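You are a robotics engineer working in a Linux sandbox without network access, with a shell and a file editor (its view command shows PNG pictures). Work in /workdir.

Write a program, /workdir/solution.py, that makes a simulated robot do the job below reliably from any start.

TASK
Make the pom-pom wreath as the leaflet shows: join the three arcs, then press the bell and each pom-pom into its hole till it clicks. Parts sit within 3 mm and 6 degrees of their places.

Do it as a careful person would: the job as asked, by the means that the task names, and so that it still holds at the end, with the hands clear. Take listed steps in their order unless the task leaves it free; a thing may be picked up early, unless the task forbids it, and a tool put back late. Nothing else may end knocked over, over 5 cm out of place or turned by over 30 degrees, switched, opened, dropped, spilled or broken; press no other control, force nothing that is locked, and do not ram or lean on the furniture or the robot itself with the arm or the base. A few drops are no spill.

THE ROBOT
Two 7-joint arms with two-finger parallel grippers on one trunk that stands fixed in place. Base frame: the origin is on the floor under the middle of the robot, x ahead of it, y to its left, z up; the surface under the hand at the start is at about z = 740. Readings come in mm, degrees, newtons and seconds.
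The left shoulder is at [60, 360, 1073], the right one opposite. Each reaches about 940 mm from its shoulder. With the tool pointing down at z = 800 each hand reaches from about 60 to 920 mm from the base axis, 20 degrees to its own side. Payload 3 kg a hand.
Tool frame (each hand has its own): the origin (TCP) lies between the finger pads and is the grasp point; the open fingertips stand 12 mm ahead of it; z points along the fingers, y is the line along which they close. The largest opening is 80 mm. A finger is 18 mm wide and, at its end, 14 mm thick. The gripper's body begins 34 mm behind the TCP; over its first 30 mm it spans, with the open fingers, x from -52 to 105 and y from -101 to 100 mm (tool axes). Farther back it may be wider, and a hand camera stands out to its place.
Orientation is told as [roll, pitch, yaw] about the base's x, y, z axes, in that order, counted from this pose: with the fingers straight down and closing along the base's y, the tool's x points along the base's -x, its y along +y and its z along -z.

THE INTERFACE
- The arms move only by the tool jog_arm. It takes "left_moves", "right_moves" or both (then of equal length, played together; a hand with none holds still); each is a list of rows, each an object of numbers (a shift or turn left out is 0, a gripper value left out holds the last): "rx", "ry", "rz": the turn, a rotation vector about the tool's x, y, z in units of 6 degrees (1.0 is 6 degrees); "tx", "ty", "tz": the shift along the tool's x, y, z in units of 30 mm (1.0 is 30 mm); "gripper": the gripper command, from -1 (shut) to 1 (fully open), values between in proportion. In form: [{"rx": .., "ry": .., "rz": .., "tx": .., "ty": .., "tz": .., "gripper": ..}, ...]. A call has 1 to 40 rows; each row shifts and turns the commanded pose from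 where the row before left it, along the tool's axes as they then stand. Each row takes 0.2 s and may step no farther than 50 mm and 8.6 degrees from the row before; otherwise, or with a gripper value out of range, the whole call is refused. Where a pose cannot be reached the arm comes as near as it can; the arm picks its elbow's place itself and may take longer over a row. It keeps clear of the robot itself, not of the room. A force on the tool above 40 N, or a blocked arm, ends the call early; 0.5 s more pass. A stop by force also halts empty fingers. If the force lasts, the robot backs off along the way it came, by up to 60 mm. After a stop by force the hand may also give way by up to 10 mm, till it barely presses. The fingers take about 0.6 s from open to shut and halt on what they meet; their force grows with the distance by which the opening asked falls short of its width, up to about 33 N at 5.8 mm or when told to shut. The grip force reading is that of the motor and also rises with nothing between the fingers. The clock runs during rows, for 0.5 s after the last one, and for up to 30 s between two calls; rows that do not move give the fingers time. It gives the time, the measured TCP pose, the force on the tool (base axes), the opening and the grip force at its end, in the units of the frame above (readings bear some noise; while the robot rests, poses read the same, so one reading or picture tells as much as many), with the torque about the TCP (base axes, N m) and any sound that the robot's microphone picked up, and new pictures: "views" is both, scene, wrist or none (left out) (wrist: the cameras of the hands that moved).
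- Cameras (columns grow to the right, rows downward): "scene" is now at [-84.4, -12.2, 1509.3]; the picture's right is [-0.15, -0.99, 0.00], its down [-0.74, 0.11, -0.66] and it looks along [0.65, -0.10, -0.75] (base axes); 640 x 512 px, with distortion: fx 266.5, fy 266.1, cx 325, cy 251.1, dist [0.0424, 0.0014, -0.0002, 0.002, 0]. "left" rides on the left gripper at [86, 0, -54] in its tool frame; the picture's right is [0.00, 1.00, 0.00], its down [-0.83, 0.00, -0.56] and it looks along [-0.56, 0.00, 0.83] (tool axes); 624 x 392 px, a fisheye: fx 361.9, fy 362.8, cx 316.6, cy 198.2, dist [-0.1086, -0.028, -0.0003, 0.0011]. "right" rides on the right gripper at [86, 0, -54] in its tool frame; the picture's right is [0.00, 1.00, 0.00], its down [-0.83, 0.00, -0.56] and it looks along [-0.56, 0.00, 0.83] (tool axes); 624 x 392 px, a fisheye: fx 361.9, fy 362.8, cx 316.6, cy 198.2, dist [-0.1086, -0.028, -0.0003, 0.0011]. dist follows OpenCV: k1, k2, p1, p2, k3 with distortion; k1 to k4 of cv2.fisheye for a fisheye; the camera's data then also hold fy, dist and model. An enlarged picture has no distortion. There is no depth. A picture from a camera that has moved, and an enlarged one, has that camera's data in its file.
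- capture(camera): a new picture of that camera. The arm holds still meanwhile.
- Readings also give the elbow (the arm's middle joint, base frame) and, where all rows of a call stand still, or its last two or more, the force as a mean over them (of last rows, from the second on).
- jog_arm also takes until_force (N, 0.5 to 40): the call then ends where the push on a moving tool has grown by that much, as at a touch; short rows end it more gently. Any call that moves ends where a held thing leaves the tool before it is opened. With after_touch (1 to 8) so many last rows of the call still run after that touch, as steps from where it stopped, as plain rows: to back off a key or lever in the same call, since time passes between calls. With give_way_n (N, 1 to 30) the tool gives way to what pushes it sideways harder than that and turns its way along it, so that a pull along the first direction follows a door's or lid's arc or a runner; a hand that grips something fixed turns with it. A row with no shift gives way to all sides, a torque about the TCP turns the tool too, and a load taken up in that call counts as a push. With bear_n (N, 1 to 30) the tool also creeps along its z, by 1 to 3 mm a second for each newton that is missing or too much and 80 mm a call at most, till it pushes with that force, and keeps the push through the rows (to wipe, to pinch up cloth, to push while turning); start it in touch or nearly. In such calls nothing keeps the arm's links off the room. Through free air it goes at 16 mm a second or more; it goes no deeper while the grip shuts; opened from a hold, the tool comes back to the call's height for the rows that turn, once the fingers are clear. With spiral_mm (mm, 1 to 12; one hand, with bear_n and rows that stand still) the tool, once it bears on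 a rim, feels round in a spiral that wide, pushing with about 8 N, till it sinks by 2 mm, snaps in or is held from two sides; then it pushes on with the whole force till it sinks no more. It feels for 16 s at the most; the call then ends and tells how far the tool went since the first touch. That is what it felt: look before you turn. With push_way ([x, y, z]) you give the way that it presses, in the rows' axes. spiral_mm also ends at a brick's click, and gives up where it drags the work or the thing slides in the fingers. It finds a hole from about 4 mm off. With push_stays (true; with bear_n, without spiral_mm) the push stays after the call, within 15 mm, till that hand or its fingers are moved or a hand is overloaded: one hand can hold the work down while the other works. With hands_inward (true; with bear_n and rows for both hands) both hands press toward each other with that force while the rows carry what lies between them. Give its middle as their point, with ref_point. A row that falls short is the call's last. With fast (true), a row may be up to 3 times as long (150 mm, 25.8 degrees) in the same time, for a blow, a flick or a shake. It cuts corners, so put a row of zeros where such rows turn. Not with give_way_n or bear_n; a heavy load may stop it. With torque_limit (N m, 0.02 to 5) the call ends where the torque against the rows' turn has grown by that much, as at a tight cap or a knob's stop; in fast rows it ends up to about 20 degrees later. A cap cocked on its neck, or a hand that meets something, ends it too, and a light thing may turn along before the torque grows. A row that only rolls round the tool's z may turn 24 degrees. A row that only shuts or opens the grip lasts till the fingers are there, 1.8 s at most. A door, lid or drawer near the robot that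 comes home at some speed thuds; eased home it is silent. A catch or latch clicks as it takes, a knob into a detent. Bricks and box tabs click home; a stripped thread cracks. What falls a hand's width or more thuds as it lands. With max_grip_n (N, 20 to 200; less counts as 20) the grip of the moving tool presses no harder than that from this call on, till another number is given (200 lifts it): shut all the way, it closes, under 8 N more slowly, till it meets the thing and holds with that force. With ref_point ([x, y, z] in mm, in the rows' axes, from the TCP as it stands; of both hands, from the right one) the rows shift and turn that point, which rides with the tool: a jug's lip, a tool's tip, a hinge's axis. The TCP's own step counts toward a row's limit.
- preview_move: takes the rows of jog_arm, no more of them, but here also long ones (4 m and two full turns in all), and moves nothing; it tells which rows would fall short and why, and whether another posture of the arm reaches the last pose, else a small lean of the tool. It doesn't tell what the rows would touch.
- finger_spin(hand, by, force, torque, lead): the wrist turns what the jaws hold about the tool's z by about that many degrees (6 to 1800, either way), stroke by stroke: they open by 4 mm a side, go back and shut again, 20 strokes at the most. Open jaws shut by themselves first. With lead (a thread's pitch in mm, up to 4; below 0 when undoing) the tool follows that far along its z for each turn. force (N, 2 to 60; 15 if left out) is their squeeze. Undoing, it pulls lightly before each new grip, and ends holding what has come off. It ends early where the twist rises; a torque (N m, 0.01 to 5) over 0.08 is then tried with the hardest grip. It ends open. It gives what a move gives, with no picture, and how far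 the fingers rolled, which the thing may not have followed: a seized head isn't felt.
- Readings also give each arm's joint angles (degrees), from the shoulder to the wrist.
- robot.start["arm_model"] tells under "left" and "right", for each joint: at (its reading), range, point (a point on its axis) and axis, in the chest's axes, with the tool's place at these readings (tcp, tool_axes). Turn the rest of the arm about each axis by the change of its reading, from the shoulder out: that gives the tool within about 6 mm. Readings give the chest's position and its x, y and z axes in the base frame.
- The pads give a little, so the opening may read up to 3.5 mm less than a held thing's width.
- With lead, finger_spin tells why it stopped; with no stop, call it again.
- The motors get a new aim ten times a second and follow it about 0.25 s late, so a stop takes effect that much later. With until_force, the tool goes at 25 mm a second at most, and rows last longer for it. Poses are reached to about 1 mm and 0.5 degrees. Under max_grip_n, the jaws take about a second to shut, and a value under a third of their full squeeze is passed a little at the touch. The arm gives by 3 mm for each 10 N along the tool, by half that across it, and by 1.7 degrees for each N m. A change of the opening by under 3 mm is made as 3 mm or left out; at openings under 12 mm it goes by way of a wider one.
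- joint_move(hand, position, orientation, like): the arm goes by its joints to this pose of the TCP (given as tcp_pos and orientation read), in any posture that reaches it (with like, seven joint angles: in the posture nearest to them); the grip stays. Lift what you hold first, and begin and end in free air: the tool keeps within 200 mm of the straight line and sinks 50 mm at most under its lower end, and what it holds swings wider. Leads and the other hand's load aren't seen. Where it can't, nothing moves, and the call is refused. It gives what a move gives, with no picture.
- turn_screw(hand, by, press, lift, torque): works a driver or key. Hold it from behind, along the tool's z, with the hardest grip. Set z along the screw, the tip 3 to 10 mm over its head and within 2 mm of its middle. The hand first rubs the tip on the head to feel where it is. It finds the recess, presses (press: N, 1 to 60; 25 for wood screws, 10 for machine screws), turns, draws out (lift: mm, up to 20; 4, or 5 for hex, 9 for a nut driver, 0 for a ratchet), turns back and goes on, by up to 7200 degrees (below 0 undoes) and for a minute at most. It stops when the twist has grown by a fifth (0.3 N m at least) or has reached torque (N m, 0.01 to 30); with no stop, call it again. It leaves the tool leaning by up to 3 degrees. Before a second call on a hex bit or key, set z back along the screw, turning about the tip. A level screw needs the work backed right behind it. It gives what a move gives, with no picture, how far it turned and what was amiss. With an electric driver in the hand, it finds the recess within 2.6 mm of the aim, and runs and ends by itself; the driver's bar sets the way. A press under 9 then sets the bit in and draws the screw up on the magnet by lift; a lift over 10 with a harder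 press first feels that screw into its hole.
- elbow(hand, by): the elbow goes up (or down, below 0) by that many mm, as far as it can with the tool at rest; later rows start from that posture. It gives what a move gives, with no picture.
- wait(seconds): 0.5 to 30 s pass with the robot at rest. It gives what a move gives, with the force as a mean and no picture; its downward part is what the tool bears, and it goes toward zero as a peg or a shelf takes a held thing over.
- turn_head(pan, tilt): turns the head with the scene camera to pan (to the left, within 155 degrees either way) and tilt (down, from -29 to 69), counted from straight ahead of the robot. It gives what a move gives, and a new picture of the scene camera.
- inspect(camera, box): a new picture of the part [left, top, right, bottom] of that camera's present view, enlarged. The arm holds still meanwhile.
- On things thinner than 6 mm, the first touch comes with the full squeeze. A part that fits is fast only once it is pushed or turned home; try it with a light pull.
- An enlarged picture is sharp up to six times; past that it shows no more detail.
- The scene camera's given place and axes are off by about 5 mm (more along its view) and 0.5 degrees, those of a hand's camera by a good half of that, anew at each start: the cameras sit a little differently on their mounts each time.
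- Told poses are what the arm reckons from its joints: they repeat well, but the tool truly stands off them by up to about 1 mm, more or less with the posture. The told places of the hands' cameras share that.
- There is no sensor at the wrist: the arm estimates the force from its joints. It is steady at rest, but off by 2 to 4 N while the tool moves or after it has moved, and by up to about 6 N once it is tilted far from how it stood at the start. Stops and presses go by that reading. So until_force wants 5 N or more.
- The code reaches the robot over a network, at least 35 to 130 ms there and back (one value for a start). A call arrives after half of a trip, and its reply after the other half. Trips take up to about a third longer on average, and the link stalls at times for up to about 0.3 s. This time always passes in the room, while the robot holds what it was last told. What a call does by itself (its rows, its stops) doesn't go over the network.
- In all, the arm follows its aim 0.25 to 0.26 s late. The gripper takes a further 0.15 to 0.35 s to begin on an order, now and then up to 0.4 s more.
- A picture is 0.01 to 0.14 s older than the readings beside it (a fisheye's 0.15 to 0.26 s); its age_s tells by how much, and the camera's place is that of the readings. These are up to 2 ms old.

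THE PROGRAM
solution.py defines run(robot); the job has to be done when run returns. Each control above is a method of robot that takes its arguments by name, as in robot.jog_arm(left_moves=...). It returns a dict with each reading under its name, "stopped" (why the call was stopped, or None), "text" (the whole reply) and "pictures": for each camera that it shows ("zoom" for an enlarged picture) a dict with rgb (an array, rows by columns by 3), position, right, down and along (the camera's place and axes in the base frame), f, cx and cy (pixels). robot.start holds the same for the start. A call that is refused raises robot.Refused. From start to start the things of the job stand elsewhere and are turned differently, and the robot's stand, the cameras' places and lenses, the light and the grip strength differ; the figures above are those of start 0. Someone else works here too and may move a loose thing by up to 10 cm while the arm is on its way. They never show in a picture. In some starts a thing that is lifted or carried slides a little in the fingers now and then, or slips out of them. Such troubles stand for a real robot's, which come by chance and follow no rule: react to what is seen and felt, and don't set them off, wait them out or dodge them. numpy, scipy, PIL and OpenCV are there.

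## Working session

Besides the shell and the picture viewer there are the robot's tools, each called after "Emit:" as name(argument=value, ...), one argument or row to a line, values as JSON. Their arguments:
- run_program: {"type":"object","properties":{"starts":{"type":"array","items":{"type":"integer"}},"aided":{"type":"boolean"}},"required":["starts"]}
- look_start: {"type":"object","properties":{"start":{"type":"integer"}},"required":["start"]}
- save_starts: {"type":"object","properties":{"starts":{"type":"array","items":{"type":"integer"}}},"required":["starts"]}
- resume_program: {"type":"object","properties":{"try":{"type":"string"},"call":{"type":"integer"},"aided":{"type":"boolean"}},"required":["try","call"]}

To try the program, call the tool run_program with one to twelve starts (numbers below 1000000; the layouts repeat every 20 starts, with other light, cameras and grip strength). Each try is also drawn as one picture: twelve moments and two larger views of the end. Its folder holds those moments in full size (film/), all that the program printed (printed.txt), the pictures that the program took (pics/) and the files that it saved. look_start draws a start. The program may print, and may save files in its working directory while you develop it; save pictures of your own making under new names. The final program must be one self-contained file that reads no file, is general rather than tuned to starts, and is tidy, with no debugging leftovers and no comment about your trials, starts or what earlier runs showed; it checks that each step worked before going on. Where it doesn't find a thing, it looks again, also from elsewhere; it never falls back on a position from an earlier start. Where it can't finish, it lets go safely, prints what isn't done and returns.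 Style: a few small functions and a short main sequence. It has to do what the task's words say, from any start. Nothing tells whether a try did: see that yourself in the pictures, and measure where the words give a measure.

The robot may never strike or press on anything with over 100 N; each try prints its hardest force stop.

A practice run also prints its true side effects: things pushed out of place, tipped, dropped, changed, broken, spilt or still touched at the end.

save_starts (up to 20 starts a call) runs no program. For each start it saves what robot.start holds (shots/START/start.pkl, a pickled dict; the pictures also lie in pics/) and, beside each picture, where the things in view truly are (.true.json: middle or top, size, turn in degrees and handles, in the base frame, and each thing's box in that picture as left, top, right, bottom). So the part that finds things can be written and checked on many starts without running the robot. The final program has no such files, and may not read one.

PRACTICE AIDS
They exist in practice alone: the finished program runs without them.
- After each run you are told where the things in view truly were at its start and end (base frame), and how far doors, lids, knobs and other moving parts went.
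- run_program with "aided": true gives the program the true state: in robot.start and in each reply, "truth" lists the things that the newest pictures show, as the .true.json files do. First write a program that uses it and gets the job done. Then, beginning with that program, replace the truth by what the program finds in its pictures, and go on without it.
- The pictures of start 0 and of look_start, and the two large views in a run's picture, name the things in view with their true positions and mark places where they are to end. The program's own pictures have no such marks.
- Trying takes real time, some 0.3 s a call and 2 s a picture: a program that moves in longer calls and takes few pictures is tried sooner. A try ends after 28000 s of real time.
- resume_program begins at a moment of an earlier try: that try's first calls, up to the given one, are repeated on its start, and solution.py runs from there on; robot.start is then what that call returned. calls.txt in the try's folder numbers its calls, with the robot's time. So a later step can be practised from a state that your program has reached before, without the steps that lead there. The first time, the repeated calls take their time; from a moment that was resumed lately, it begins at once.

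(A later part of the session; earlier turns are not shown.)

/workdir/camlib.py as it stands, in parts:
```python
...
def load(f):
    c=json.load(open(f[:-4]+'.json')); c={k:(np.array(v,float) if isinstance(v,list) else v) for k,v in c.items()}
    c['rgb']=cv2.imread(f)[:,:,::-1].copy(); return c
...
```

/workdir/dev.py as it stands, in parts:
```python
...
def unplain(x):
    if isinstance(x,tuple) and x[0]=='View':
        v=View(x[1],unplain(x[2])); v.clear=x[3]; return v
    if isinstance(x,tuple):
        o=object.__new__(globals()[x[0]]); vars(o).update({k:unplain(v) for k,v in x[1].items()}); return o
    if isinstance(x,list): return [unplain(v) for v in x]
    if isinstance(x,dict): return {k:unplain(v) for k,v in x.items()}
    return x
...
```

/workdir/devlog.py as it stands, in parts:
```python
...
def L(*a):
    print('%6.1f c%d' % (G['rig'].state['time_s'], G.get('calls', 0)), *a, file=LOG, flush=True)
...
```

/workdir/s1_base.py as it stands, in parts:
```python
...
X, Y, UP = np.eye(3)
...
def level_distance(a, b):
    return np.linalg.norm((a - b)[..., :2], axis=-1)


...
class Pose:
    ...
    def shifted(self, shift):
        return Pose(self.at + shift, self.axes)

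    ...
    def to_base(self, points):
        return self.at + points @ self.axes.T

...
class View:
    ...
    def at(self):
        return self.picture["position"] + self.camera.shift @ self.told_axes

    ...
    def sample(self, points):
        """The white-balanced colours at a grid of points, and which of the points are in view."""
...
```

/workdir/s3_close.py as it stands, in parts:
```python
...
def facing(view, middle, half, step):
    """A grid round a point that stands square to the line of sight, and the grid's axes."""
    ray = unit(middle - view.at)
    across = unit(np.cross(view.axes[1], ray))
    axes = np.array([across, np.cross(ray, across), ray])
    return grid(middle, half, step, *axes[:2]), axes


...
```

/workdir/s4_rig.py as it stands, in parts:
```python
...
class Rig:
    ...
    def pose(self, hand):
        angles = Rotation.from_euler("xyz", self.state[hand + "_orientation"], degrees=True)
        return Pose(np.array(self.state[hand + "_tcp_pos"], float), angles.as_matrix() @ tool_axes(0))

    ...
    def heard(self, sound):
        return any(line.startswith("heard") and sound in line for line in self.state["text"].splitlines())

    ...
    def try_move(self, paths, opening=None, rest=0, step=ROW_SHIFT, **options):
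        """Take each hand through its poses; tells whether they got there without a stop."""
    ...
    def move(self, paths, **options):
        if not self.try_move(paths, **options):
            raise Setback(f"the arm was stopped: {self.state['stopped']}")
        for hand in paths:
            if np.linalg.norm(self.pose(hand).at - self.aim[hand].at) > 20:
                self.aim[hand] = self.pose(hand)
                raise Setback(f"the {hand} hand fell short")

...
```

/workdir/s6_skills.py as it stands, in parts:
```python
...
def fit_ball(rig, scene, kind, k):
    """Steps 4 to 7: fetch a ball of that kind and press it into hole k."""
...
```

```bash
cd /workdir && cat s2_survey.py; cat devlog.py; cat resume.py; cat build.sh
```

```text
# ---------------------------------------------------------------- the survey of the table

MAP_CORNER, MAP_SHAPE, CELL = np.array([160.0, -780.0, 0.0]), (450, 780), 2.0


def table_plane(z, step=CELL):
    rows, columns = (np.arange(n * CELL / step) * step for n in MAP_SHAPE)
    return MAP_CORNER + UP * z + rows[:, None, None] * X + columns[None, :, None] * Y


def to_cells(points):
    return (points - MAP_CORNER)[..., :2] / CELL


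def paint(canvas, outline, value=1):
    corners = np.rint(to_cells(outline)[:, ::-1] * 16).astype(np.int32)
    return cv2.fillPoly(canvas, [corners], value, shift=4)


def learn_greys(views):
    """The table fills most of the survey: its colour is each camera's white balance."""
    plane = table_plane(TABLE, 8.0)
    for camera in {id(view.camera): view.camera for view in views}.values():
        samples = [view.sample(plane) for view in views if view.camera is camera]
        colours = np.vstack([rgb[seen] for rgb, seen in samples])
        grey = np.exp(np.median(np.log(colours / colours[:, 1:2]), axis=0))
        camera.grey = camera.grey * grey


def calibrate(views):
    """Find how the hand cameras sit on their mounts, from holes that show in several views."""
    cameras = list({id(view.camera): view.camera for view in views}.values())
    found = [find_holes(view, table_plane((ARC_TOP + BLOCK_TOP) / 2, 1.0)) for view in views]
    points = np.vstack(found)
    if len(points) < 30:
        raise Setback("too few holes show to calibrate the cameras")
    in_view = np.repeat(np.arange(len(views)), [len(holes) for holes in found])
    groups = fclusterdata(points[:, :2], 14, "distance")
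    shared = np.bincount(groups)[groups] > 1
    points, in_view = points[shared], in_view[shared]
    hole = np.unique(groups[shared], return_inverse=True)[1]
    of_camera = np.array([view.camera is cameras[1] for view in views], int)[in_view]
    told_axes = np.array([view.told_axes for view in views])[in_view]
    told_at = np.array([view.picture["position"] for view in views])[in_view]
    rays = np.array([views[v].axes @ (p - views[v].at) for v, p in zip(in_view, points)])

    def misfit(values, height_slack):
        shifts, twists, sways, holes = np.split(values.reshape(-1, 3), [2, 4, 4 + len(views)])
        ways = Rotation.from_rotvec(twists[of_camera], degrees=True).apply(rays)
        ways = np.einsum("nji,nj->ni", told_axes, ways)
        gaps = holes[hole] - told_at - sways[in_view] - np.einsum("nji,nj->ni", told_axes, shifts[of_camera])
        misses = gaps[:, :2] - ways[:, :2] * gaps[:, 2:] / ways[:, 2:]
        heights = np.minimum(abs(holes[:, 2] - ARC_TOP), abs(holes[:, 2] - BLOCK_TOP))
        return np.concatenate([misses.ravel() / 0.2, shifts.ravel() / 4, twists.ravel() / 0.3,
                               sways.ravel() / 0.5, heights / height_slack])

    means = [points[hole == i].mean(0) for i in range(hole.max() + 1)]
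    values = np.concatenate([np.zeros(3 * (4 + len(views))), np.ravel(means)])
    for height_slack in (30, 0.5):
        values = least_squares(misfit, values, loss="soft_l1", args=(height_slack,), max_nfev=40).x
    for i, camera in enumerate(cameras):
        camera.shift, camera.twist = values.reshape(-1, 3)[[i, 2 + i]]


def fuse(views, z, tint_limit):
    """The views' mean appearance on a level plane, against the table's; and where it was seen."""
    plane = table_plane(z, CELL / 2)
    total, weights = np.zeros((4,) + MAP_SHAPE), np.zeros(MAP_SHAPE)
    for view in views:
        rgb, seen = view.sample(plane)
        layers = appearance(rgb, seen)[:, ::2, ::2]
        layers[:2] = np.clip(layers[:2], -tint_limit, tint_limit)
        nearness = (view.at[2] - z) / np.linalg.norm(plane[::2, ::2] - view.at, axis=-1)
        weight = cv2.erode(seen[::2, ::2].astype(np.uint8), disc(4)) * nearness ** 4
        total += weight * layers
        weights += weight
    mean = total / (weights + 1e-9)
    mean[:3] -= np.median(mean[:3, (weights > 0.3) & (mean[3] < 0.006)], axis=1)[:, None, None]
    return mean, weights > 0.01


def match(mask, kernel):
    return cv2.filter2D(mask.astype(np.float32), -1, kernel.astype(np.float32), borderType=cv2.BORDER_CONSTANT)


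def spot_balls(layers):
    """The round patches of each kind, each with a score of up to 1."""
    for kind, mask in ball_masks(layers, CELL).items():
        core = disc((RADIUS[kind] - 4) / CELL)
        rim = disc(33 / CELL) - np.pad(disc(27 / CELL), 3)
        score = cv2.GaussianBlur(match(mask, core / core.sum()) - match(mask, rim / rim.sum()), (0, 0), 1.5)
        for cell in np.argwhere((score > 0.55) & (score == cv2.dilate(score, disc(28 / CELL)))):
            yield score[tuple(cell)], Ball(kind, at_height(MAP_CORNER[:2] + CELL * cell, 760))


def opened(mask, radius):
    return cv2.morphologyEx(mask.astype(np.uint8), cv2.MORPH_OPEN, disc(radius / CELL)) > 0


def closed(mask, radius):
    return cv2.morphologyEx(mask.astype(np.uint8), cv2.MORPH_CLOSE, disc(radius / CELL)) > 0


def depth_in(mask):
    return CELL * cv2.distanceTransform(mask.astype(np.uint8), cv2.DIST_L2, 5)


def grown(mask, margin):
    return cv2.dilate(mask.astype(np.uint8), disc(margin / CELL)) > 0


def footprint(outlines, shape=MAP_SHAPE):
    canvas = np.zeros(shape, np.uint8)
    for outline in outlines:
        paint(canvas, outline)
    return canvas > 0


def fit_shapes(wood, hidden, outline_of, angles, least):
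    """Places and angles at which a shape covers wood and has little wood round it, best first."""
    reach = int(135 / CELL)
    middle = MAP_CORNER + CELL * reach * (X + Y)
    best, best_angle = np.zeros(MAP_SHAPE), np.zeros(MAP_SHAPE)
    for angle in angles:
        inside = footprint([outline_of(middle, angle)], (2 * reach + 1,) * 2)
        border = grown(inside, 12) & ~grown(inside, 4)
        score = match(np.where(hidden, 0.8, wood), inside / inside.sum())
        score -= match(wood & ~hidden, border / border.sum())
        best_angle[score > best] = angle
        best = np.maximum(best, score)
    taken = np.zeros(MAP_SHAPE, bool)
    peaks = np.argwhere((best > least) & (best == cv2.dilate(best, disc(3))))
    for cell in sorted(map(tuple, peaks), key=lambda cell: -best[cell]):
        place = at_height(MAP_CORNER[:2] + CELL * np.array(cell), ARC_TOP)
        inside = footprint([outline_of(place, best_angle[cell])])
        if taken[inside].mean() < 0.25:
            taken |= inside
            yield place, best_angle[cell]


def block_outline(middle, angle):
    corners = np.array([[1, 1], [1, -1], [-1, -1], [-1, 1]]) * BLOCK_SIZE / 2
    return middle + corners @ heading([angle, angle + 90])


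def spot_arcs(wood, hidden, count):
    """Arcs, or runs of that many joined arcs, best first."""
    def arc_round(middle, angle):
        return Arc(middle - 35 * (3 - count) * heading(angle + 60 * (count - 1)), angle, count)

    angles = range(0, 360, 2) if count < 3 else [0]
    for fit in fit_shapes(wood, hidden, lambda *place: arc_round(*place).outline(), angles, 0.62):
        yield arc_round(*fit)


def spot_ring(scene, wood, red, hidden, balls):
    """Find the joined arcs again; the loop and the seated balls tell how they are turned."""
    def likeness(ring):
        seated = [min([20] + [level_distance(ball.at, ring.hole(k)) for ball in balls if ball.kind == kind])
                  for k, kind in scene.filled.items()]
        return (height_at(red, ring.loop(8)).mean() + 3 * height_at(wood | hidden, ring.holes()).mean()
                - sum(seated) / 40 - abs(wrapped(ring.angle - scene.ring.angle)) / 900)

    fit = next(spot_arcs(wood, hidden, scene.ring.count), scene.ring)
    turns = range(0, 360, 120 if fit.count < 3 else 1)
    return max((replace(fit, angle=fit.angle + by, has_loop=True) for by in turns), key=likeness)


def foreign_heights(foreign, paper):
    """A guess at what else stands on the table: it rises steeply inward, a leaflet from its foot."""
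    rows = np.arange(MAP_SHAPE[0])[:, None]
    behind_foot = CELL * (rows - np.maximum.accumulate(np.where(paper, 0, rows)))
    return TABLE + np.minimum(2 * np.maximum(depth_in(foreign), behind_foot) + 10 * foreign, 275)


@dataclass
class Scene:
    """What is known of the table. The ring is the hanger arc with what is joined to it so far."""
    fixed: np.ndarray = None
    blocks: list = field(default_factory=list)
    arcs: list = field(default_factory=list)
    balls: list = field(default_factory=list)
    ring: Arc = None
    site: Arc = None
    filled: dict = field(default_factory=dict)
    doubted: list = field(default_factory=list)

    def is_doubted(self, ball):
        """Whether a close look has found nothing where the survey shows this ball."""
        return any(other.kind == ball.kind and level_distance(other.at, ball.at) < 10 for other in self.doubted)

    def all_arcs(self):
        return self.arcs + [self.ring] * (self.ring is not None)

    def seated(self):
        return [Ball(kind, self.ring.hole(k) + UP * (RADIUS[kind] + 1), -UP) for k, kind in self.filled.items()]

    def still_loose(self, kind):
        return len(dict(LEAFLET)[kind]) - list(self.filled.values()).count(kind)

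    def likely(self, kind):
        return sorted((ball for ball in self.balls if ball.kind == kind), key=self.is_doubted)[:self.still_loose(kind)]

    def wood_heights(self, without=()):
        heights = np.full(MAP_SHAPE, TABLE)
        for arc in self.all_arcs():
            if arc not in without:
                heights[footprint([arc.outline()] + [arc.loop()] * arc.has_loop)] = ARC_TOP
        heights[footprint(self.blocks)] = BLOCK_TOP
        return heights

    def heights(self, without=()):
        heights = np.maximum(self.fixed, self.wood_heights(without))
        for ball in self.balls + self.seated():
            if ball not in without:
                for centre, radius in ball.spheres():
                    raise_dome(heights, centre, radius)
        return heights


def raise_dome(heights, centre, radius):
    cells = np.argwhere(disc(radius / CELL + 1)) - int(radius / CELL + 1) + np.rint(to_cells(centre)).astype(int)
    cells = np.clip(cells, 0, np.array(MAP_SHAPE) - 1)
    rise = radius ** 2 - (CELL * np.linalg.norm(cells - to_cells(centre), axis=1)) ** 2
    np.maximum.at(heights, tuple(cells[rise > 0].T), centre[2] + np.sqrt(rise[rise > 0]))


def height_at(heights, points):
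    cells = np.clip(np.rint(to_cells(points)).astype(int), 0, np.array(MAP_SHAPE) - 1)
    return heights[..., cells[..., 0], cells[..., 1]]


def map_wood(scene, high, low, balls):
    hidden = footprint(ball.outline(2) for ball in balls)
    blocks = fit_shapes(closed(is_wood(*high[:2]), 4), hidden, block_outline, range(0, 180, 2), 0.74)
    scene.blocks = [block_outline(*fit) for fit in islice(blocks, 2)]
    red = low[1] > 0.35
    wood = closed(is_wood(*low[:2]) & ~red, 4) & ~footprint(scene.blocks)
    joined = scene.ring.count if scene.ring and scene.ring.count > 1 else 0
    scene.ring = scene.site = spot_ring(scene, wood, red & ~hidden, hidden, balls) if joined else None
    if joined:
        wood &= ~grown(footprint([scene.ring.outline()]), 2)
    scene.arcs = list(islice(spot_arcs(wood, hidden, 1), 3 - joined))
    for arc in scene.arcs:
        arc.has_loop = not joined and bool(height_at(red & ~hidden, arc.loop(8)).mean() > 0.2)


def map_balls(scene, patches, busy):
    """Keep the likeliest patches; those on a leaflet or another kit are unlikely."""
    under = scene.wood_heights()
    depth = depth_in(opened(closed(busy & ~grown(under > TABLE, 16), 10), 40))
    doubt = 0.15 * (depth > 0) + depth / 100
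    ranked = sorted(((score - height_at(doubt, ball.at), ball) for score, ball in patches), key=lambda pair: -pair[0])
    balls = [ball for score, ball in ranked if score > 0.52 and abs(ball.at[1]) < 700
             and all(level_distance(ball.at, other.at) > 22 for other in scene.seated())]
    scene.balls = [ball for kind in RADIUS
                   for ball in [ball for ball in balls if ball.kind == kind][:scene.still_loose(kind) + 2]]
    for ball in scene.balls:
        ball.at[2] = height_at(under, ball.at) + ball.radius


def map_table(views, scene):
    """Fill the scene anew from a survey; only the record of what has been assembled is kept."""
    high, _ = fuse(views, BLOCK_TOP, 3.0)
    low, seen = fuse(views, (TABLE + ARC_TOP) / 2, 0.5)
    warm, red, bright, rough = low
    busy = (abs(warm) > 0.09) | (abs(red) > 0.07) | (bright < -0.6) | ~seen
    patches = list(spot_balls(high))
    map_wood(scene, high, low, [ball for score, ball in patches if score > 0.7])
    map_balls(scene, patches, busy | (rough > 0.01) | (bright > 0.45))
    known = (scene.wood_heights() > TABLE) | footprint(ball.outline(2) for ball in scene.balls + scene.seated())
    bulky = opened(busy & ~known, 25)
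    paper = opened(closed(bulky & (warm < 0.3) & (bright > -0.5), 10), 14)
    paper = ndimage.binary_fill_holes(closed(paper, 40))
    scene.fixed = foreign_heights(bulky | opened(busy & ~grown(known, 14), 8), paper)


# ================= DEV ONLY =================
import pickle, time, traceback, os
np.set_printoptions(precision=1, suppress=True, linewidth=200)
LOG = open('log.txt', 'w'); TILES = []; G = {}
def L(*a):
    print('%6.1f c%d' % (G['rig'].state['time_s'], G.get('calls', 0)), *a, file=LOG, flush=True)
def tile(view, b, text, half=42, step=0.6):
    P, ax = facing(view, b.at, half, step); rgb, seen = view.sample(P); im = np.ascontiguousarray(np.clip(rgb*np.where(seen,1,.75)[...,None], 0, 255).astype(np.uint8)); n = len(im)//2; D = np.linalg.norm(b.at-view.at)
    for a in range(0,360,20): cv2.ellipse(im, (n*16, n*16), (int(b.radius/step*16),)*2,0,a,a+6, (0, 0, 255), 1, cv2.LINE_AA, 4)
    m = b.peg*(b.radius+12)@ax.T; m = m[:2]*D/(D+m[2])/step
    cv2.circle(im, (int(round(n+m[1])), int(round(n+m[0]))), 1, (0, 160, 0) if b.peg_is_sure else (255, 0, 255), -1)
    cv2.putText(im, text, (2, 11), 0, .38, (255, 255, 0), 1); cv2.putText(im, '%.0f' % G['rig'].state['time_s'], (2, 136), 0, .38, (255, 255, 0), 1)
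    TILES.append(im)
def save_tiles():
    if TILES:
        T = TILES+[TILES[0]*0]*(-len(TILES) % 10)
        cv2.imwrite('tiles.png', np.vstack([np.hstack(T[i:i+10]) for i in range(0, len(T), 10)])[..., ::-1])
def wrap(name, after=None, before=None):
    f = globals()[name]
    def g(*a, **k):
        if before: before(*a, **k)
        G['in'] = G.get('in', []) + [name]
        try: r = f(*a, **k)
        finally: G['in'] = G['in'][:-1]
        if after: after(r, *a, **k)
        return r
    globals()[name] = g
def eul(p): return Rotation.from_matrix(p.axes@tool_axes(0).T).as_euler('xyz', degrees=True)
def el(b): return np.degrees(np.arcsin(b.peg[2]))
def dump(tag, *things):
    pickle.dump(plain(things), open('d_%s_%04d_c%d.pkl' % (tag, G['rig'].state['time_s'], G.get('calls', 0)), 'wb'))
def plain(x):
    if isinstance(x, View): return ('View', dict(x.picture), plain(x.camera), x.clear)
    if isinstance(x, (Ball, Arc, Pose, Scene, Camera)): return (type(x).__name__, {k: plain(v) for k, v in vars(x).items()})
    if isinstance(x, (list, tuple)): return [plain(v) for v in x]
    if isinstance(x, dict): return {k: plain(v) for k, v in x.items()}
    return x
def b_obs(ball, view, scene, reach):
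    G['was'] = ball.at.copy(), ball.peg.copy()
    if reach > 20: G['pre'] = plain((ball, view, scene.wood_heights().astype(np.uint16)))
def a_obs(r, ball, view, scene, reach):
    if reach > 20:
        L('  observe', ball.kind, r, ball.at, 'moved', ball.at-G['was'][0], 'peg %.0f el %.0f' % (bearing(ball.peg), el(ball)), 'turned %.0f' % np.degrees(np.arccos(np.clip(ball.peg@G['was'][1], -1, 1))), ball.peg_is_sure, '%.0f' % np.max(ball.evidence))
        tile(view, ball, 'obs el%.0f z%.0f' % (el(ball), ball.at[2]) if r else 'NOT SEEN')
        if not r or not ball.peg_is_sure: pickle.dump(G['pre'], open('d_obs_%04d.pkl' % G['rig'].state['time_s'], 'wb'))
wrap('observe', a_obs, b_obs)
def a_sight(r, view, ball, reach):
    if G['in'][-1] == 'hand_over':
        L('  taker sees', None if r is None else (r-ball.at)); tile(view, ball if r is None else replace(ball, at=r), 'take' if r is not None else 'take NONE'); dump('take', view, ball)
wrap('sight_ball', a_sight)
def a_tip(r, view, ball):
    h = [h for h in HANDS if G['rig'].cameras[h] is view.camera][0]; inv = G['rig'].pose(h).inverse(); dump('tip', view, ball, G['rig'].pose(h))
    if r is None: L('  tip NONE'); tile(view, ball, 'tip NONE'); return
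    q = r.moved_by(inv); L('  tip', h, 'ball', q.at, 'lean %.1f %.1f' % tuple(np.degrees(np.arcsin(q.peg[:2]))), 'tip', q.tip); tile(view, r, 'tip')
wrap('find_tip', a_tip)
def a_fit(r, view, frame, count, *a, **k):
    f, shown = r; hs = ARC_FRAME_HOLES[:4*count]; m = hs[shown].mean(0) if len(shown) else hs.mean(0)
    L('  fit', G['in'][-1], count, shown, 'moved', f.to_base(m)-frame.to_base(m), Rotation.from_matrix(f.axes@frame.axes.T).as_rotvec(degrees=True))
    if 'find_hole' not in G['in']: dump('fit', view, frame, count)
wrap('fit_frame', a_fit)
wrap('grasp', lambda r, rig, plan, thing, width: L('  grasped', plan.hand, r.at, eul(r), 'err', r.at-plan.poses[0].at, 'w', rig.opening(plan.hand), 'cost %.0f' % plan.cost))
def a_survey(r, rig, scene, sway):
    L('survey', [(np.round(a.centre[:2]).tolist(), round(float(a.angle)), a.count, a.has_loop) for a in scene.all_arcs()], ' '.join('%s%d,%d%s' % (b.kind[0], *b.at[:2], '' if b.peg_is_sure else '?') for b in scene.balls))
    dump('scene', scene, [rig.cameras[h] for h in HANDS])
wrap('survey', a_survey)
wrap('choose_site', lambda r, *a: L('site', r.centre, r.angle))
for n in ('lay_hanger', 'join_arc', 'hand_over', 'stand_clear', 'carry_arc', 'find_hole', 'look_at_ring', 'look_at_arc'):
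    wrap(n, before=(lambda *a, n=n, **k: L(n)) if n in ('lay_hanger', 'join_arc', 'stand_clear', 'carry_arc') else None)
wrap('join_arc', before=lambda rig, scene: dump('state', scene, [rig.cameras[h] for h in HANDS]))
def b_lower(rig, hand, pose): G['seat'] = pose
wrap('lower_arc', before=b_lower)
wrap('fit_ball', before=lambda rig, scene, kind, k: (L('fit_ball', kind, k), dump('state', scene, [rig.cameras[h] for h in HANDS]), save_tiles()))
wrap('lay_ball_aside', before=lambda rig, scene, b: L(' aside', b.kind, b.at, 'el %.0f' % el(b), b.peg_is_sure))
def b_press(rig, hand, pose): G['seat'] = pose; G['hand'] = hand
wrap('press', lambda r, rig, hand, pose: (L('  press', r), G.__setitem__('miss', G.get('miss', 0)+(not r))), b_press)
_jog = Rig.jog
def jog(self, rows, **o):
    G['calls'] = G.get('calls', 0)+1
    r = _jog(self, rows, **o); s = self.state
    extra = ['touch' if 'changed by as much' in l else l[:150] for l in s['text'].split('\n') if not l.startswith(('left_', 'right_', 'chest', 'head', 'time_s')) and 'joints allow' not in l and l.strip() and 'picture' not in l]
    h = list(rows)[0]; where = G['in'][-1] if G.get('in') else ''
    if extra or s['stopped'] or where == 'lower_arc' or where == 'press':
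        L('   jog', where, h, (self.pose(h).at-G['seat'].at) if where in ('press', 'lower_arc') else self.pose(h).at, Rotation.from_matrix(self.pose(h).axes@G['seat'].axes.T).as_rotvec(degrees=True) if where in ('press', 'lower_arc') else '', 'F', s[h+'_ft_force'], 'w', s[h+'_grip_width'], extra or s['stopped'] or '')
    J = G.setdefault('joints', []); J.append([s['time_s']]+list(s['left_joint angles'])+list(s['right_joint angles'])+list(s['left_elbow'])+list(s['right_elbow']))
    return r
Rig.jog = jog
_init = Rig.__init__
def init(self, robot): _init(self, robot); G['rig'] = self
Rig.__init__ = init
_sb = Setback.__init__
def sbinit(self, *a):
    _sb(self, *a); L('SETBACK', *a, G.get('in')); G['nsb'] = G.get('nsb', 0)+1
    if G['nsb'] > int(DEV_MAX_SETBACKS): raise SystemError('too many setbacks: %s' % a)
Setback.__init__ = sbinit
def unplain(x):
    if isinstance(x, tuple):
        o = object.__new__(globals()[x[0]]); vars(o).update({k: unplain(v) for k, v in x[1].items()}); return o
    if isinstance(x, list): return [unplain(v) for v in x]
    if isinstance(x, dict): return {k: unplain(v) for k, v in x.items()}
    return x
if 'RESUME' in globals():
    import base64, zlib
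    _scene, _cams = unplain(pickle.loads(zlib.decompress(base64.b64decode(RESUME))))
    if _scene.ring: _scene.site = _scene.ring
    _Scene, _survey, _stand = Scene, survey, stand_clear
    def init2(self, robot): init(self, robot); self.cameras = dict(zip(HANDS, _cams)); G['calls'] = RESUME_CALL
    Rig.__init__ = init2
    def survey(rig, scene, sway):
        if scene.fixed is None:
            vars(scene).update(vars(_scene))
            if 'EXPERIMENT' in globals(): EXPERIMENT(rig, scene); raise SystemError('too many setbacks: experiment over')
        else: _survey(rig, scene, sway)
_run = run
def run(robot):
    try: _run(robot)
    except Exception:
        e = traceback.format_exc(); L(e.splitlines()[-1] if 'too many setb' in e else e); print(e.splitlines()[-1][:150])
    finally:
        save_tiles(); np.save('joints.npy', np.array(G.get('joints', []))); print('time', G['rig'].state['time_s'], 'misses', G.get('miss', 0))
# resume.py RUN CALL MAXSETBACKS [exp.py]: builds solution.py that goes on from a dumped state
import sys,glob,zlib,base64,os
f=glob.glob(f'runs/{sys.argv[1]}*/d_state_*_c{sys.argv[2]}.pkl') or glob.glob(f'runs/{sys.argv[1]}*/d_scene_*_c{sys.argv[2]}.pkl')
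t='RESUME = %r\nRESUME_CALL = %s\n'%(base64.b64encode(zlib.compress(open(f[0],'rb').read())),sys.argv[2])
if len(sys.argv)>4: t+=open(sys.argv[4]).read()
open('/tmp/res.py','w').write(t); os.system(f'./build.sh {sys.argv[3]} /tmp/res.py')
#!/bin/sh
# build.sh            -> final program
# build.sh N [exp.py] -> program with dev logging, stops after N setbacks
if [ -n "$1" ]; then (cat s[1-7]_*.py; echo "DEV_MAX_SETBACKS = $1"; [ -n "$2" ] && cat $2; cat devlog.py) > solution.py; else cat s[1-7]_*.py > solution.py; fi
python3 -m py_compile solution.py && wc -l solution.py
```

```bash
cd /workdir; cat truth.py | head -40; ls runs/021_start27 | head -40
```

```text
import json,sys
for s in map(int,sys.argv[1:]):
    seen={}
    for c in ['scene','right','left']:
        for t in json.load(open(f'shots/{s}/pics/000_{c}.true.json'))['things']:
            seen[(t['name'],tuple(t['centre']))]=t
    print('start',s)
    for k in sorted(seen):
        t=seen[k]; print('  ',t['name'],t['centre'],t['size'],t['yaw'],t['tilt'],t['foot_top_z'],{a:b for a,b in t.items() if a not in('name','centre','size','yaw','tilt','foot_top_z','box')} or '')
calls.txt
d_state_0191_c89.pkl
d_take_0216_c99.pkl
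d_tip_0227_c106.pkl
d_tip_0237_c113.pkl
d_tip_0247_c120.pkl
d_tip_0257_c127.pkl
film
film.png
joints.npy
log.txt
pics
printed.txt
solution.py
tiles.png
```

```bash
cd /workdir && cat > e1.py <<'EOF'
def EXPERIMENT(rig, scene):
    global press
    def press(rig, hand, pose):
        G['seat'] = pose
        rig.move({hand: [pose.shifted(32 * UP), pose.shifted(16 * UP)]}, step=15, rest=1)
        rig.aim[hand] = rig.pose(hand)
        for z in (14, 12, 11, 10, 9, 8, 7, 6, 5, 4, 3, 2, 1, 0, -1, -2, -3, -4, -5, -6, -7):
            rig.try_move({hand: [pose.shifted(z * UP)]}, step=2, rest=2, views='wrist')
            t = [(x['name'], x['centre'], x['tilt']) for x in rig.state.get('truth', []) if x['name'].startswith('bell') or 'hanger' in x['name'] or (KIND in x['name'] and level_distance(np.array(x['centre']), pose.at) < 30)]
            L('   z', z, rig.pose(hand).at - pose.at, 'TCPz %.1f' % rig.pose(hand).at[2], rig.state[hand + '_ft_force'], rig.heard('snap'), t)
            if rig.heard('snap') or rig.state['stopped']: break
        rig.move({hand: [rig.pose(hand)]})
        return True
    global KIND
    KIND = 'bell'; fit_ball(rig, scene, 'bell', 0)
    KIND = 'red'; fit_ball(rig, scene, 'red', 4)
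EOF
python3 resume.py 019_start27 89 0 e1.py
```

```text
1596 solution.py
```

Emit:
resume_program(
  try="019_start27",
  call=89,
  aided=true,
)

```text
start 27: the program ran to its end; ended at 291 s after 58 calls; force stops 0; side effects: wreath red2 is still touched; picture: runs/022_start27/film.png
truly, at the start (base frame, mm): hanger arc middle [692.0, 148.0, 746.0], turned -74.0 degrees; wreath arc middle [511.0, 142.0, 746.0], turned 74.0 degrees; wreath arc middle [583.0, -27.0, 746.0], turned -179.0 degrees; big white pom-pom middle [645.0, 337.0, 760.0], turned 44.0 degrees; wreath bell middle [741.0, -239.0, 758.0], turned 141.0 degrees; big white pom-pom middle [739.0, 173.0, 757.0], turned 29.0 degrees; big green pom-pom middle [566.0, -278.0, 760.0], turned 61.0 degrees; big white pom-pom middle [605.0, -78.0, 764.0], turned -88.0 degrees; big red pom-pom middle [590.0, 507.0, 760.0], turned -30.0 degrees; big white pom-pom middle [694.0, 258.0, 760.0], turned 154.0 degrees; big green pom-pom middle [619.0, 193.0, 763.0], turned -23.0 degrees; big white pom-pom middle [444.0, -196.0, 760.0], turned -4.0 degrees; big red pom-pom middle [485.0, -283.0, 760.0], turned 161.0 degrees; big white pom-pom middle [744.0, -81.0, 760.0], turned 94.0 degrees; big green pom-pom middle [457.0, 467.0, 760.0], turned -6.0 degrees; turned post middle [583.0, -377.0, 825.0], turned -90.0 degrees
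truly, at the end (base frame, mm): hanger arc middle [342.0, 60.0, 746.0], turned 59.0 degrees; wreath arc middle [470.0, 54.0, 746.0], turned -61.0 degrees; wreath arc middle [409.0, -49.0, 746.0], turned 179.0 degrees; big white pom-pom middle [645.0, 337.0, 760.0], turned 44.0 degrees; wreath bell middle [348.0, 82.0, 766.0], turned -137.0 degrees; big white pom-pom middle [499.0, 270.0, 757.0], turned -51.0 degrees; big green pom-pom middle [566.0, -278.0, 760.0], turned 61.0 degrees; big white pom-pom middle [420.0, -331.0, 760.0], turned -140.0 degrees; big red pom-pom middle [590.0, 507.0, 760.0], turned -30.0 degrees; big white pom-pom middle [694.0, 258.0, 760.0], turned 154.0 degrees; big green pom-pom middle [592.0, 121.0, 760.0], turned 162.0 degrees; big white pom-pom middle [444.0, -196.0, 760.0], turned -4.0 degrees; big red pom-pom middle [302.0, 49.0, 849.0], turned -16.0 degrees; big white pom-pom middle [744.0, -81.0, 760.0], turned 94.0 degrees; big green pom-pom middle [457.0, 467.0, 760.0], turned -6.0 degrees; turned post middle [583.0, -377.0, 825.0], turned -90.0 degrees
SystemError: too many setbacks: the peg does not show
time 290.5 misses 0
```

```bash
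cd /workdir && cut -c1-220 runs/022_start27/log.txt | grep -v "jog EXP\|jog fit_ball"
```

```text
 191.3 c89 stand_clear
 191.3 c89 fit_ball bell 0
 202.0 c92   observe bell True [ 746.6 -242.4  756.8] moved [ 0.4  0.3 -0.2] peg 141 el 0 turned 1 True 731
 207.9 c96   grasped right [ 723.  -222.7  758.2] [  0.2   0.1 -39.5] err [ 0.4  0.  -0.6] w 4.6 cost -9
 216.0 c99   taker sees [ 1.2 -0.1  1. ]
 227.8 c106   tip left ball [0. 0. 0.] lean 7.1 2.9 tip [ 3.6  1.5 29.2]
 230.5 c108   fit find_hole 3 [0 1 2 4 5 6 7] moved [-0.2 -0.5 -0.1] [ 0.1 -0.1  0.1]
 233.8 c110    z 14 [ 0.1 -0.2 13.5] TCPz 784.0 [1.7, -1.1, 2.0] False [('hanger arc', [342.0, 62.0, 746.0], 0), ('wreath bell', [348.0, 83.0, 776.0], 4)]
 235.0 c111    z 12 [-0.  -0.5 11.5] TCPz 782.0 [2.1, -2.9, 0.2] False [('hanger arc', [341.0, 62.0, 746.0], 0), ('wreath bell', [348.0, 83.0, 774.0], 4)]
 236.2 c112    z 11 [-0.  -0.5 11. ] TCPz 781.5 [1.3, -2.5, 1.9] False [('hanger arc', [341.0, 62.0, 746.0], 0), ('wreath bell', [348.0, 83.0, 774.0], 4)]
 237.3 c113    z 10 [-0.1 -0.4 10.9] TCPz 781.4 [1.0, -2.3, 2.9] False [('hanger arc', [341.0, 62.0, 746.0], 0), ('wreath bell', [348.0, 83.0, 773.0], 4)]
 238.4 c114    z 9 [ 0.1 -0.5 10.1] TCPz 780.6 [1.1, -2.4, 4.7] False [('hanger arc', [342.0, 62.0, 746.0], 0), ('wreath bell', [348.0, 83.0, 773.0], 4)]
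 239.6 c115    z 8 [ 0.1 -0.6  9.8] TCPz 780.3 [1.1, -2.5, 5.6] False [('hanger arc', [342.0, 62.0, 746.0], 0), ('wreath bell', [348.0, 83.0, 772.0], 4)]
 240.7 c116    z 7 [ 0.5 -0.6  9.1] TCPz 779.6 [0.4, -2.8, 7.5] False [('hanger arc', [342.0, 61.0, 746.0], 0), ('wreath bell', [348.0, 83.0, 771.0], 4)]
 241.9 c117    z 6 [ 0.5 -0.7  9. ] TCPz 779.5 [-0.3, -2.2, 9.3] False [('hanger arc', [342.0, 61.0, 746.0], 0), ('wreath bell', [348.0, 83.0, 771.0], 4)]
 243.0 c118    z 5 [ 0.5 -0.6  8.7] TCPz 779.2 [-0.9, -1.7, 11.6] False [('hanger arc', [342.0, 61.0, 746.0], 0), ('wreath bell', [348.0, 83.0, 771.0], 4)]
 244.2 c119    z 4 [ 0.2 -0.4  8.1] TCPz 778.6 [-1.5, -1.1, 14.1] False [('hanger arc', [342.0, 61.0, 746.0], 0), ('wreath bell', [348.0, 83.0, 771.0], 4)]
 245.4 c120    z 3 [ 0.3 -0.4  8. ] TCPz 778.5 [-1.7, -0.9, 15.0] False [('hanger arc', [342.0, 61.0, 746.0], 0), ('wreath bell', [348.0, 83.0, 771.0], 4)]
 246.5 c121    z 2 [ 0.3 -0.4  7.6] TCPz 778.1 [-2.4, -0.3, 17.9] False [('hanger arc', [342.0, 61.0, 746.0], 0), ('wreath bell', [348.0, 83.0, 770.0], 4)]
 247.7 c122    z 1 [ 0.4 -0.6  7.3] TCPz 777.8 [-2.8, 0.1, 19.9] False [('hanger arc', [342.0, 61.0, 746.0], 0), ('wreath bell', [348.0, 83.0, 770.0], 4)]
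 248.8 c123    z 0 [ 0.4 -0.6  6.9] TCPz 777.4 [-3.3, 0.8, 22.8] False [('hanger arc', [342.0, 61.0, 746.0], 0), ('wreath bell', [348.0, 83.0, 769.0], 4)]
 250.0 c124    z -1 [ 0.5 -0.4  6.9] TCPz 777.4 [-3.5, 0.9, 23.5] False [('hanger arc', [342.0, 61.0, 746.0], 0), ('wreath bell', [348.0, 83.0, 769.0], 4)]
 251.1 c125    z -2 [ 0.9 -0.5  4.6] TCPz 775.1 [-1.8, 1.7, 20.9] False [('hanger arc', [342.0, 61.0, 746.0], 0), ('wreath bell', [349.0, 83.0, 767.0], 4)]
 252.3 c126    z -3 [ 0.8 -0.5  4.4] TCPz 774.9 [-1.1, 2.8, 23.0] False [('hanger arc', [342.0, 61.0, 746.0], 0), ('wreath bell', [349.0, 83.0, 767.0], 4)]
 253.4 c127    z -4 [ 0.8 -0.4  4.1] TCPz 774.6 [-1.7, 3.4, 26.0] True [('hanger arc', [342.0, 61.0, 746.0], 0), ('wreath bell', [349.0, 83.0, 767.0], 4)]
 256.4 c130 fit_ball red 4
 264.8 c133   observe red True [ 492.3 -285.1  760. ] moved [0.2 0.  0.5] peg 159 el 2 turned 5 True 903
 270.7 c137   grasped right [ 460.6 -274.2  761.4] [ -0.2   0.1 -20.5] err [-0.3 -0.9 -0.6] w 4.4 cost -10
 278.3 c140   taker sees [ 1.1 -0.1  0.4]
 290.5 c147   tip NONE
 290.5 c147 SETBACK the peg does not show ['fit_ball']
 290.5 c147 SystemError: too many setbacks: the peg does not show
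```

View /workdir/runs/022_start27/tiles.png

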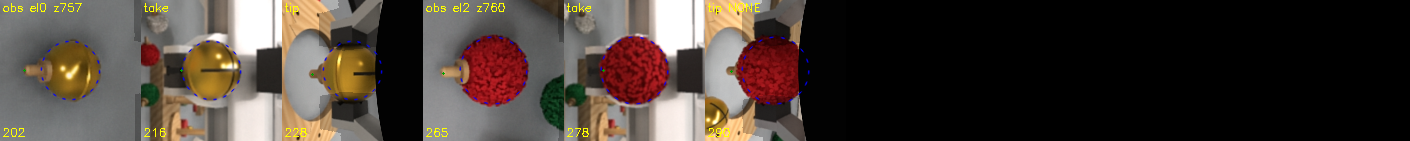

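```bash
cd /workdir && cat dev.py | head -60; ls runs/022_start27/d_*; cat > t14.py <<'EOF'
from dev import *
import glob,sys
ims=[]
for f in sorted(glob.glob(sys.argv[1]+'/d_tip_*'))[:4]:
    view, ball, pose = unplain(pickle.load(open(f,'rb')))
    print(f, 'cam shift', view.camera.shift, view.camera.twist, 'grey', view.camera.grey)
    P, ax = facing(view, ball.at, 42, 0.15); rgb, seen = view.sample(P)
    im = np.ascontiguousarray(np.clip(rgb*1.2, 0, 255).astype(np.uint8)); n=len(im)//2; D=np.linalg.norm(ball.at-view.at)
    def px(p):
        m=(p-ball.at)@ax.T; m=m[:2]*D/(D+m[2])/0.15
        return (int(round(n+m[1])), int(round(n+m[0])))
    for a in range(0,360,20): cv2.ellipse(im,(n,n),(int(ball.radius/0.15*D/np.sqrt(D*D-ball.radius**2)),)*2,0,a,a+6,(0,0,255),1)
    cv2.circle(im,px(ball.tip),3,(0,255,0),-1)
    w=2*ball.radius-1
    for s in (1,-1):
        for x in (-9,9):
            cv2.circle(im,px(pose.to_base(np.array([x,s*w/2,12]))),2,(255,0,255),-1)
            cv2.circle(im,px(pose.to_base(np.array([x,s*(w/2+14),12]))),2,(255,0,255),-1)
    ims.append(im)
cv2.imwrite('v/a.png', np.hstack(ims)[...,::-1])
EOF
python3 t14.py runs/022_start27
```

```text
# offline helpers
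import glob, json, time, pickle, sys
import camlib
from camlib import truth
for _f in sorted(glob.glob('s[1-7]_*.py')): exec(compile(open(_f).read(),_f,'exec'))
def show(im,name='a',s=1):
    im=np.asarray(im)
    if im.dtype==bool: im=im*255
    im=np.clip(im,0,255).astype(np.uint8)
    if s!=1: im=cv2.resize(im,None,fx=s,fy=s,interpolation=cv2.INTER_AREA)
    cv2.imwrite(f'v/{name}.png',im[...,::-1] if im.ndim==3 else im)
MOUNT=np.array([[0,1,0],[-0.8275,0,-0.5615],[-0.5615,0,0.8275]])
def toolpose(p):
    A=np.array([p['right'],p['down'],p['along']]); R=A.T@MOUNT
    return Pose(p['position']-R@np.array([86,0,-54.]),R)
def finger_corners(pose,width):
    out=[]
    for s in (1,-1):
        for (y0,y1),(z0,z1) in (((0,15),(-6,13)),((0,28),(-36,-2))):
            out.append(pose.to_base(np.array([[x,s*(width/2+y),z] for x in (-13,13) for y in (y0-3,y1+3) for z in (z0,z1+3)])))
    return out
def load_survey(run,n=12):
    cams={h:Camera() for h in HANDS}
    return [View(p,cams[p['cam']],finger_corners(toolpose(p),2)) for p in camlib.survey(run)[:n]],cams
def true_balls(s):
    out=[]
    for t in truth(s):
        k=[k for k in RADIUS if k in t['name']]
        if k and ('pom' in t['name'] or 'bell' in t['name']):
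            tl=np.radians(t['tilt']); d=heading(t['yaw'])*np.sin(tl)-UP*np.cos(tl)
            out.append(Ball(k[0],np.array(t['centre'])-6*d,d))
    return out
def true_arcs(s):
    out=[]
    for t in truth(s):
        if 'arc' in t['name']:
            h='hanger' in t['name']; a=t['yaw']+90
            out.append(Arc(at_height(np.array(t['centre'])-(79.25 if h else 69.75)*heading(a),ARC_TOP),a,1,h))
    return out
def true_blocks(s):
    return [(np.array(t['centre']),t['yaw']) for t in truth(s) if 'block' in t['name']]
COL={'bell':(220,180,0),'red':(220,0,0),'green':(0,130,0),'white':(255,255,255)}
def px(p,k=0.5): return np.rint(np.stack([(600-p[...,1])*k,(1000-p[...,0])*k],-1)).astype(np.int32)
def plot(s,k=0.5):
    im=np.full((int(800*k),int(1200*k),3),150,np.uint8)
    for c,yaw in true_blocks(s):
        cv2.fillPoly(im,[px(c+np.array([60*a*heading(yaw)+92.5*b*heading(yaw+90) for a,b in((1,1),(1,-1),(-1,-1),(-1,1))]),k)],(160,120,60))
    for a in true_arcs(s):
        cv2.fillPoly(im,[px(a.outline(),k)],(230,190,130))
        if a.has_loop: cv2.fillPoly(im,[px(a.loop(),k)],(220,0,0))
    for b in true_balls(s):
        cv2.circle(im,tuple(px(b.at,k).tolist()),int(b.radius*k),COL[b.kind],-1); cv2.line(im,tuple(px(b.at,k).tolist()),tuple(px(b.at+32*b.peg,k).tolist()),(0,0,0),2)
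    cv2.putText(im,str(s),(5,20),0,.7,(0,0,0),2)
    return im
def calibrated(s):
    V,cams=load_survey(f'010_start{s}')
    for h,(a,b,c) in pickle.load(open(f'v/cal{s}.pkl','rb')).items(): cams[h].shift,cams[h].twist,cams[h].grey=a,b,c
    return V
def draw_scene(sc):
    H=sc.heights(); im=np.dstack([np.clip(60+(H-TABLE)*3,0,255),np.clip(60+(H-TABLE)*1.5,0,255),np.clip(60+(H-TABLE)*.7,0,255)]).astype(np.uint8)
runs/022_start27/d_state_0191_c89.pkl
runs/022_start27/d_state_0256_c130.pkl
runs/022_start27/d_take_0216_c99.pkl
runs/022_start27/d_take_0278_c140.pkl
runs/022_start27/d_tip_0227_c106.pkl
runs/022_start27/d_tip_0290_c147.pkl
runs/022_start27/d_tip_0227_c106.pkl cam shift [ 1.89 -0.77  1.51] [ 0.24  0.05 -0.27] grey [0.95 1.   1.01]
runs/022_start27/d_tip_0290_c147.pkl cam shift [ 1.89 -0.77  1.51] [ 0.24  0.05 -0.27] grey [0.95 1.   1.01]
```

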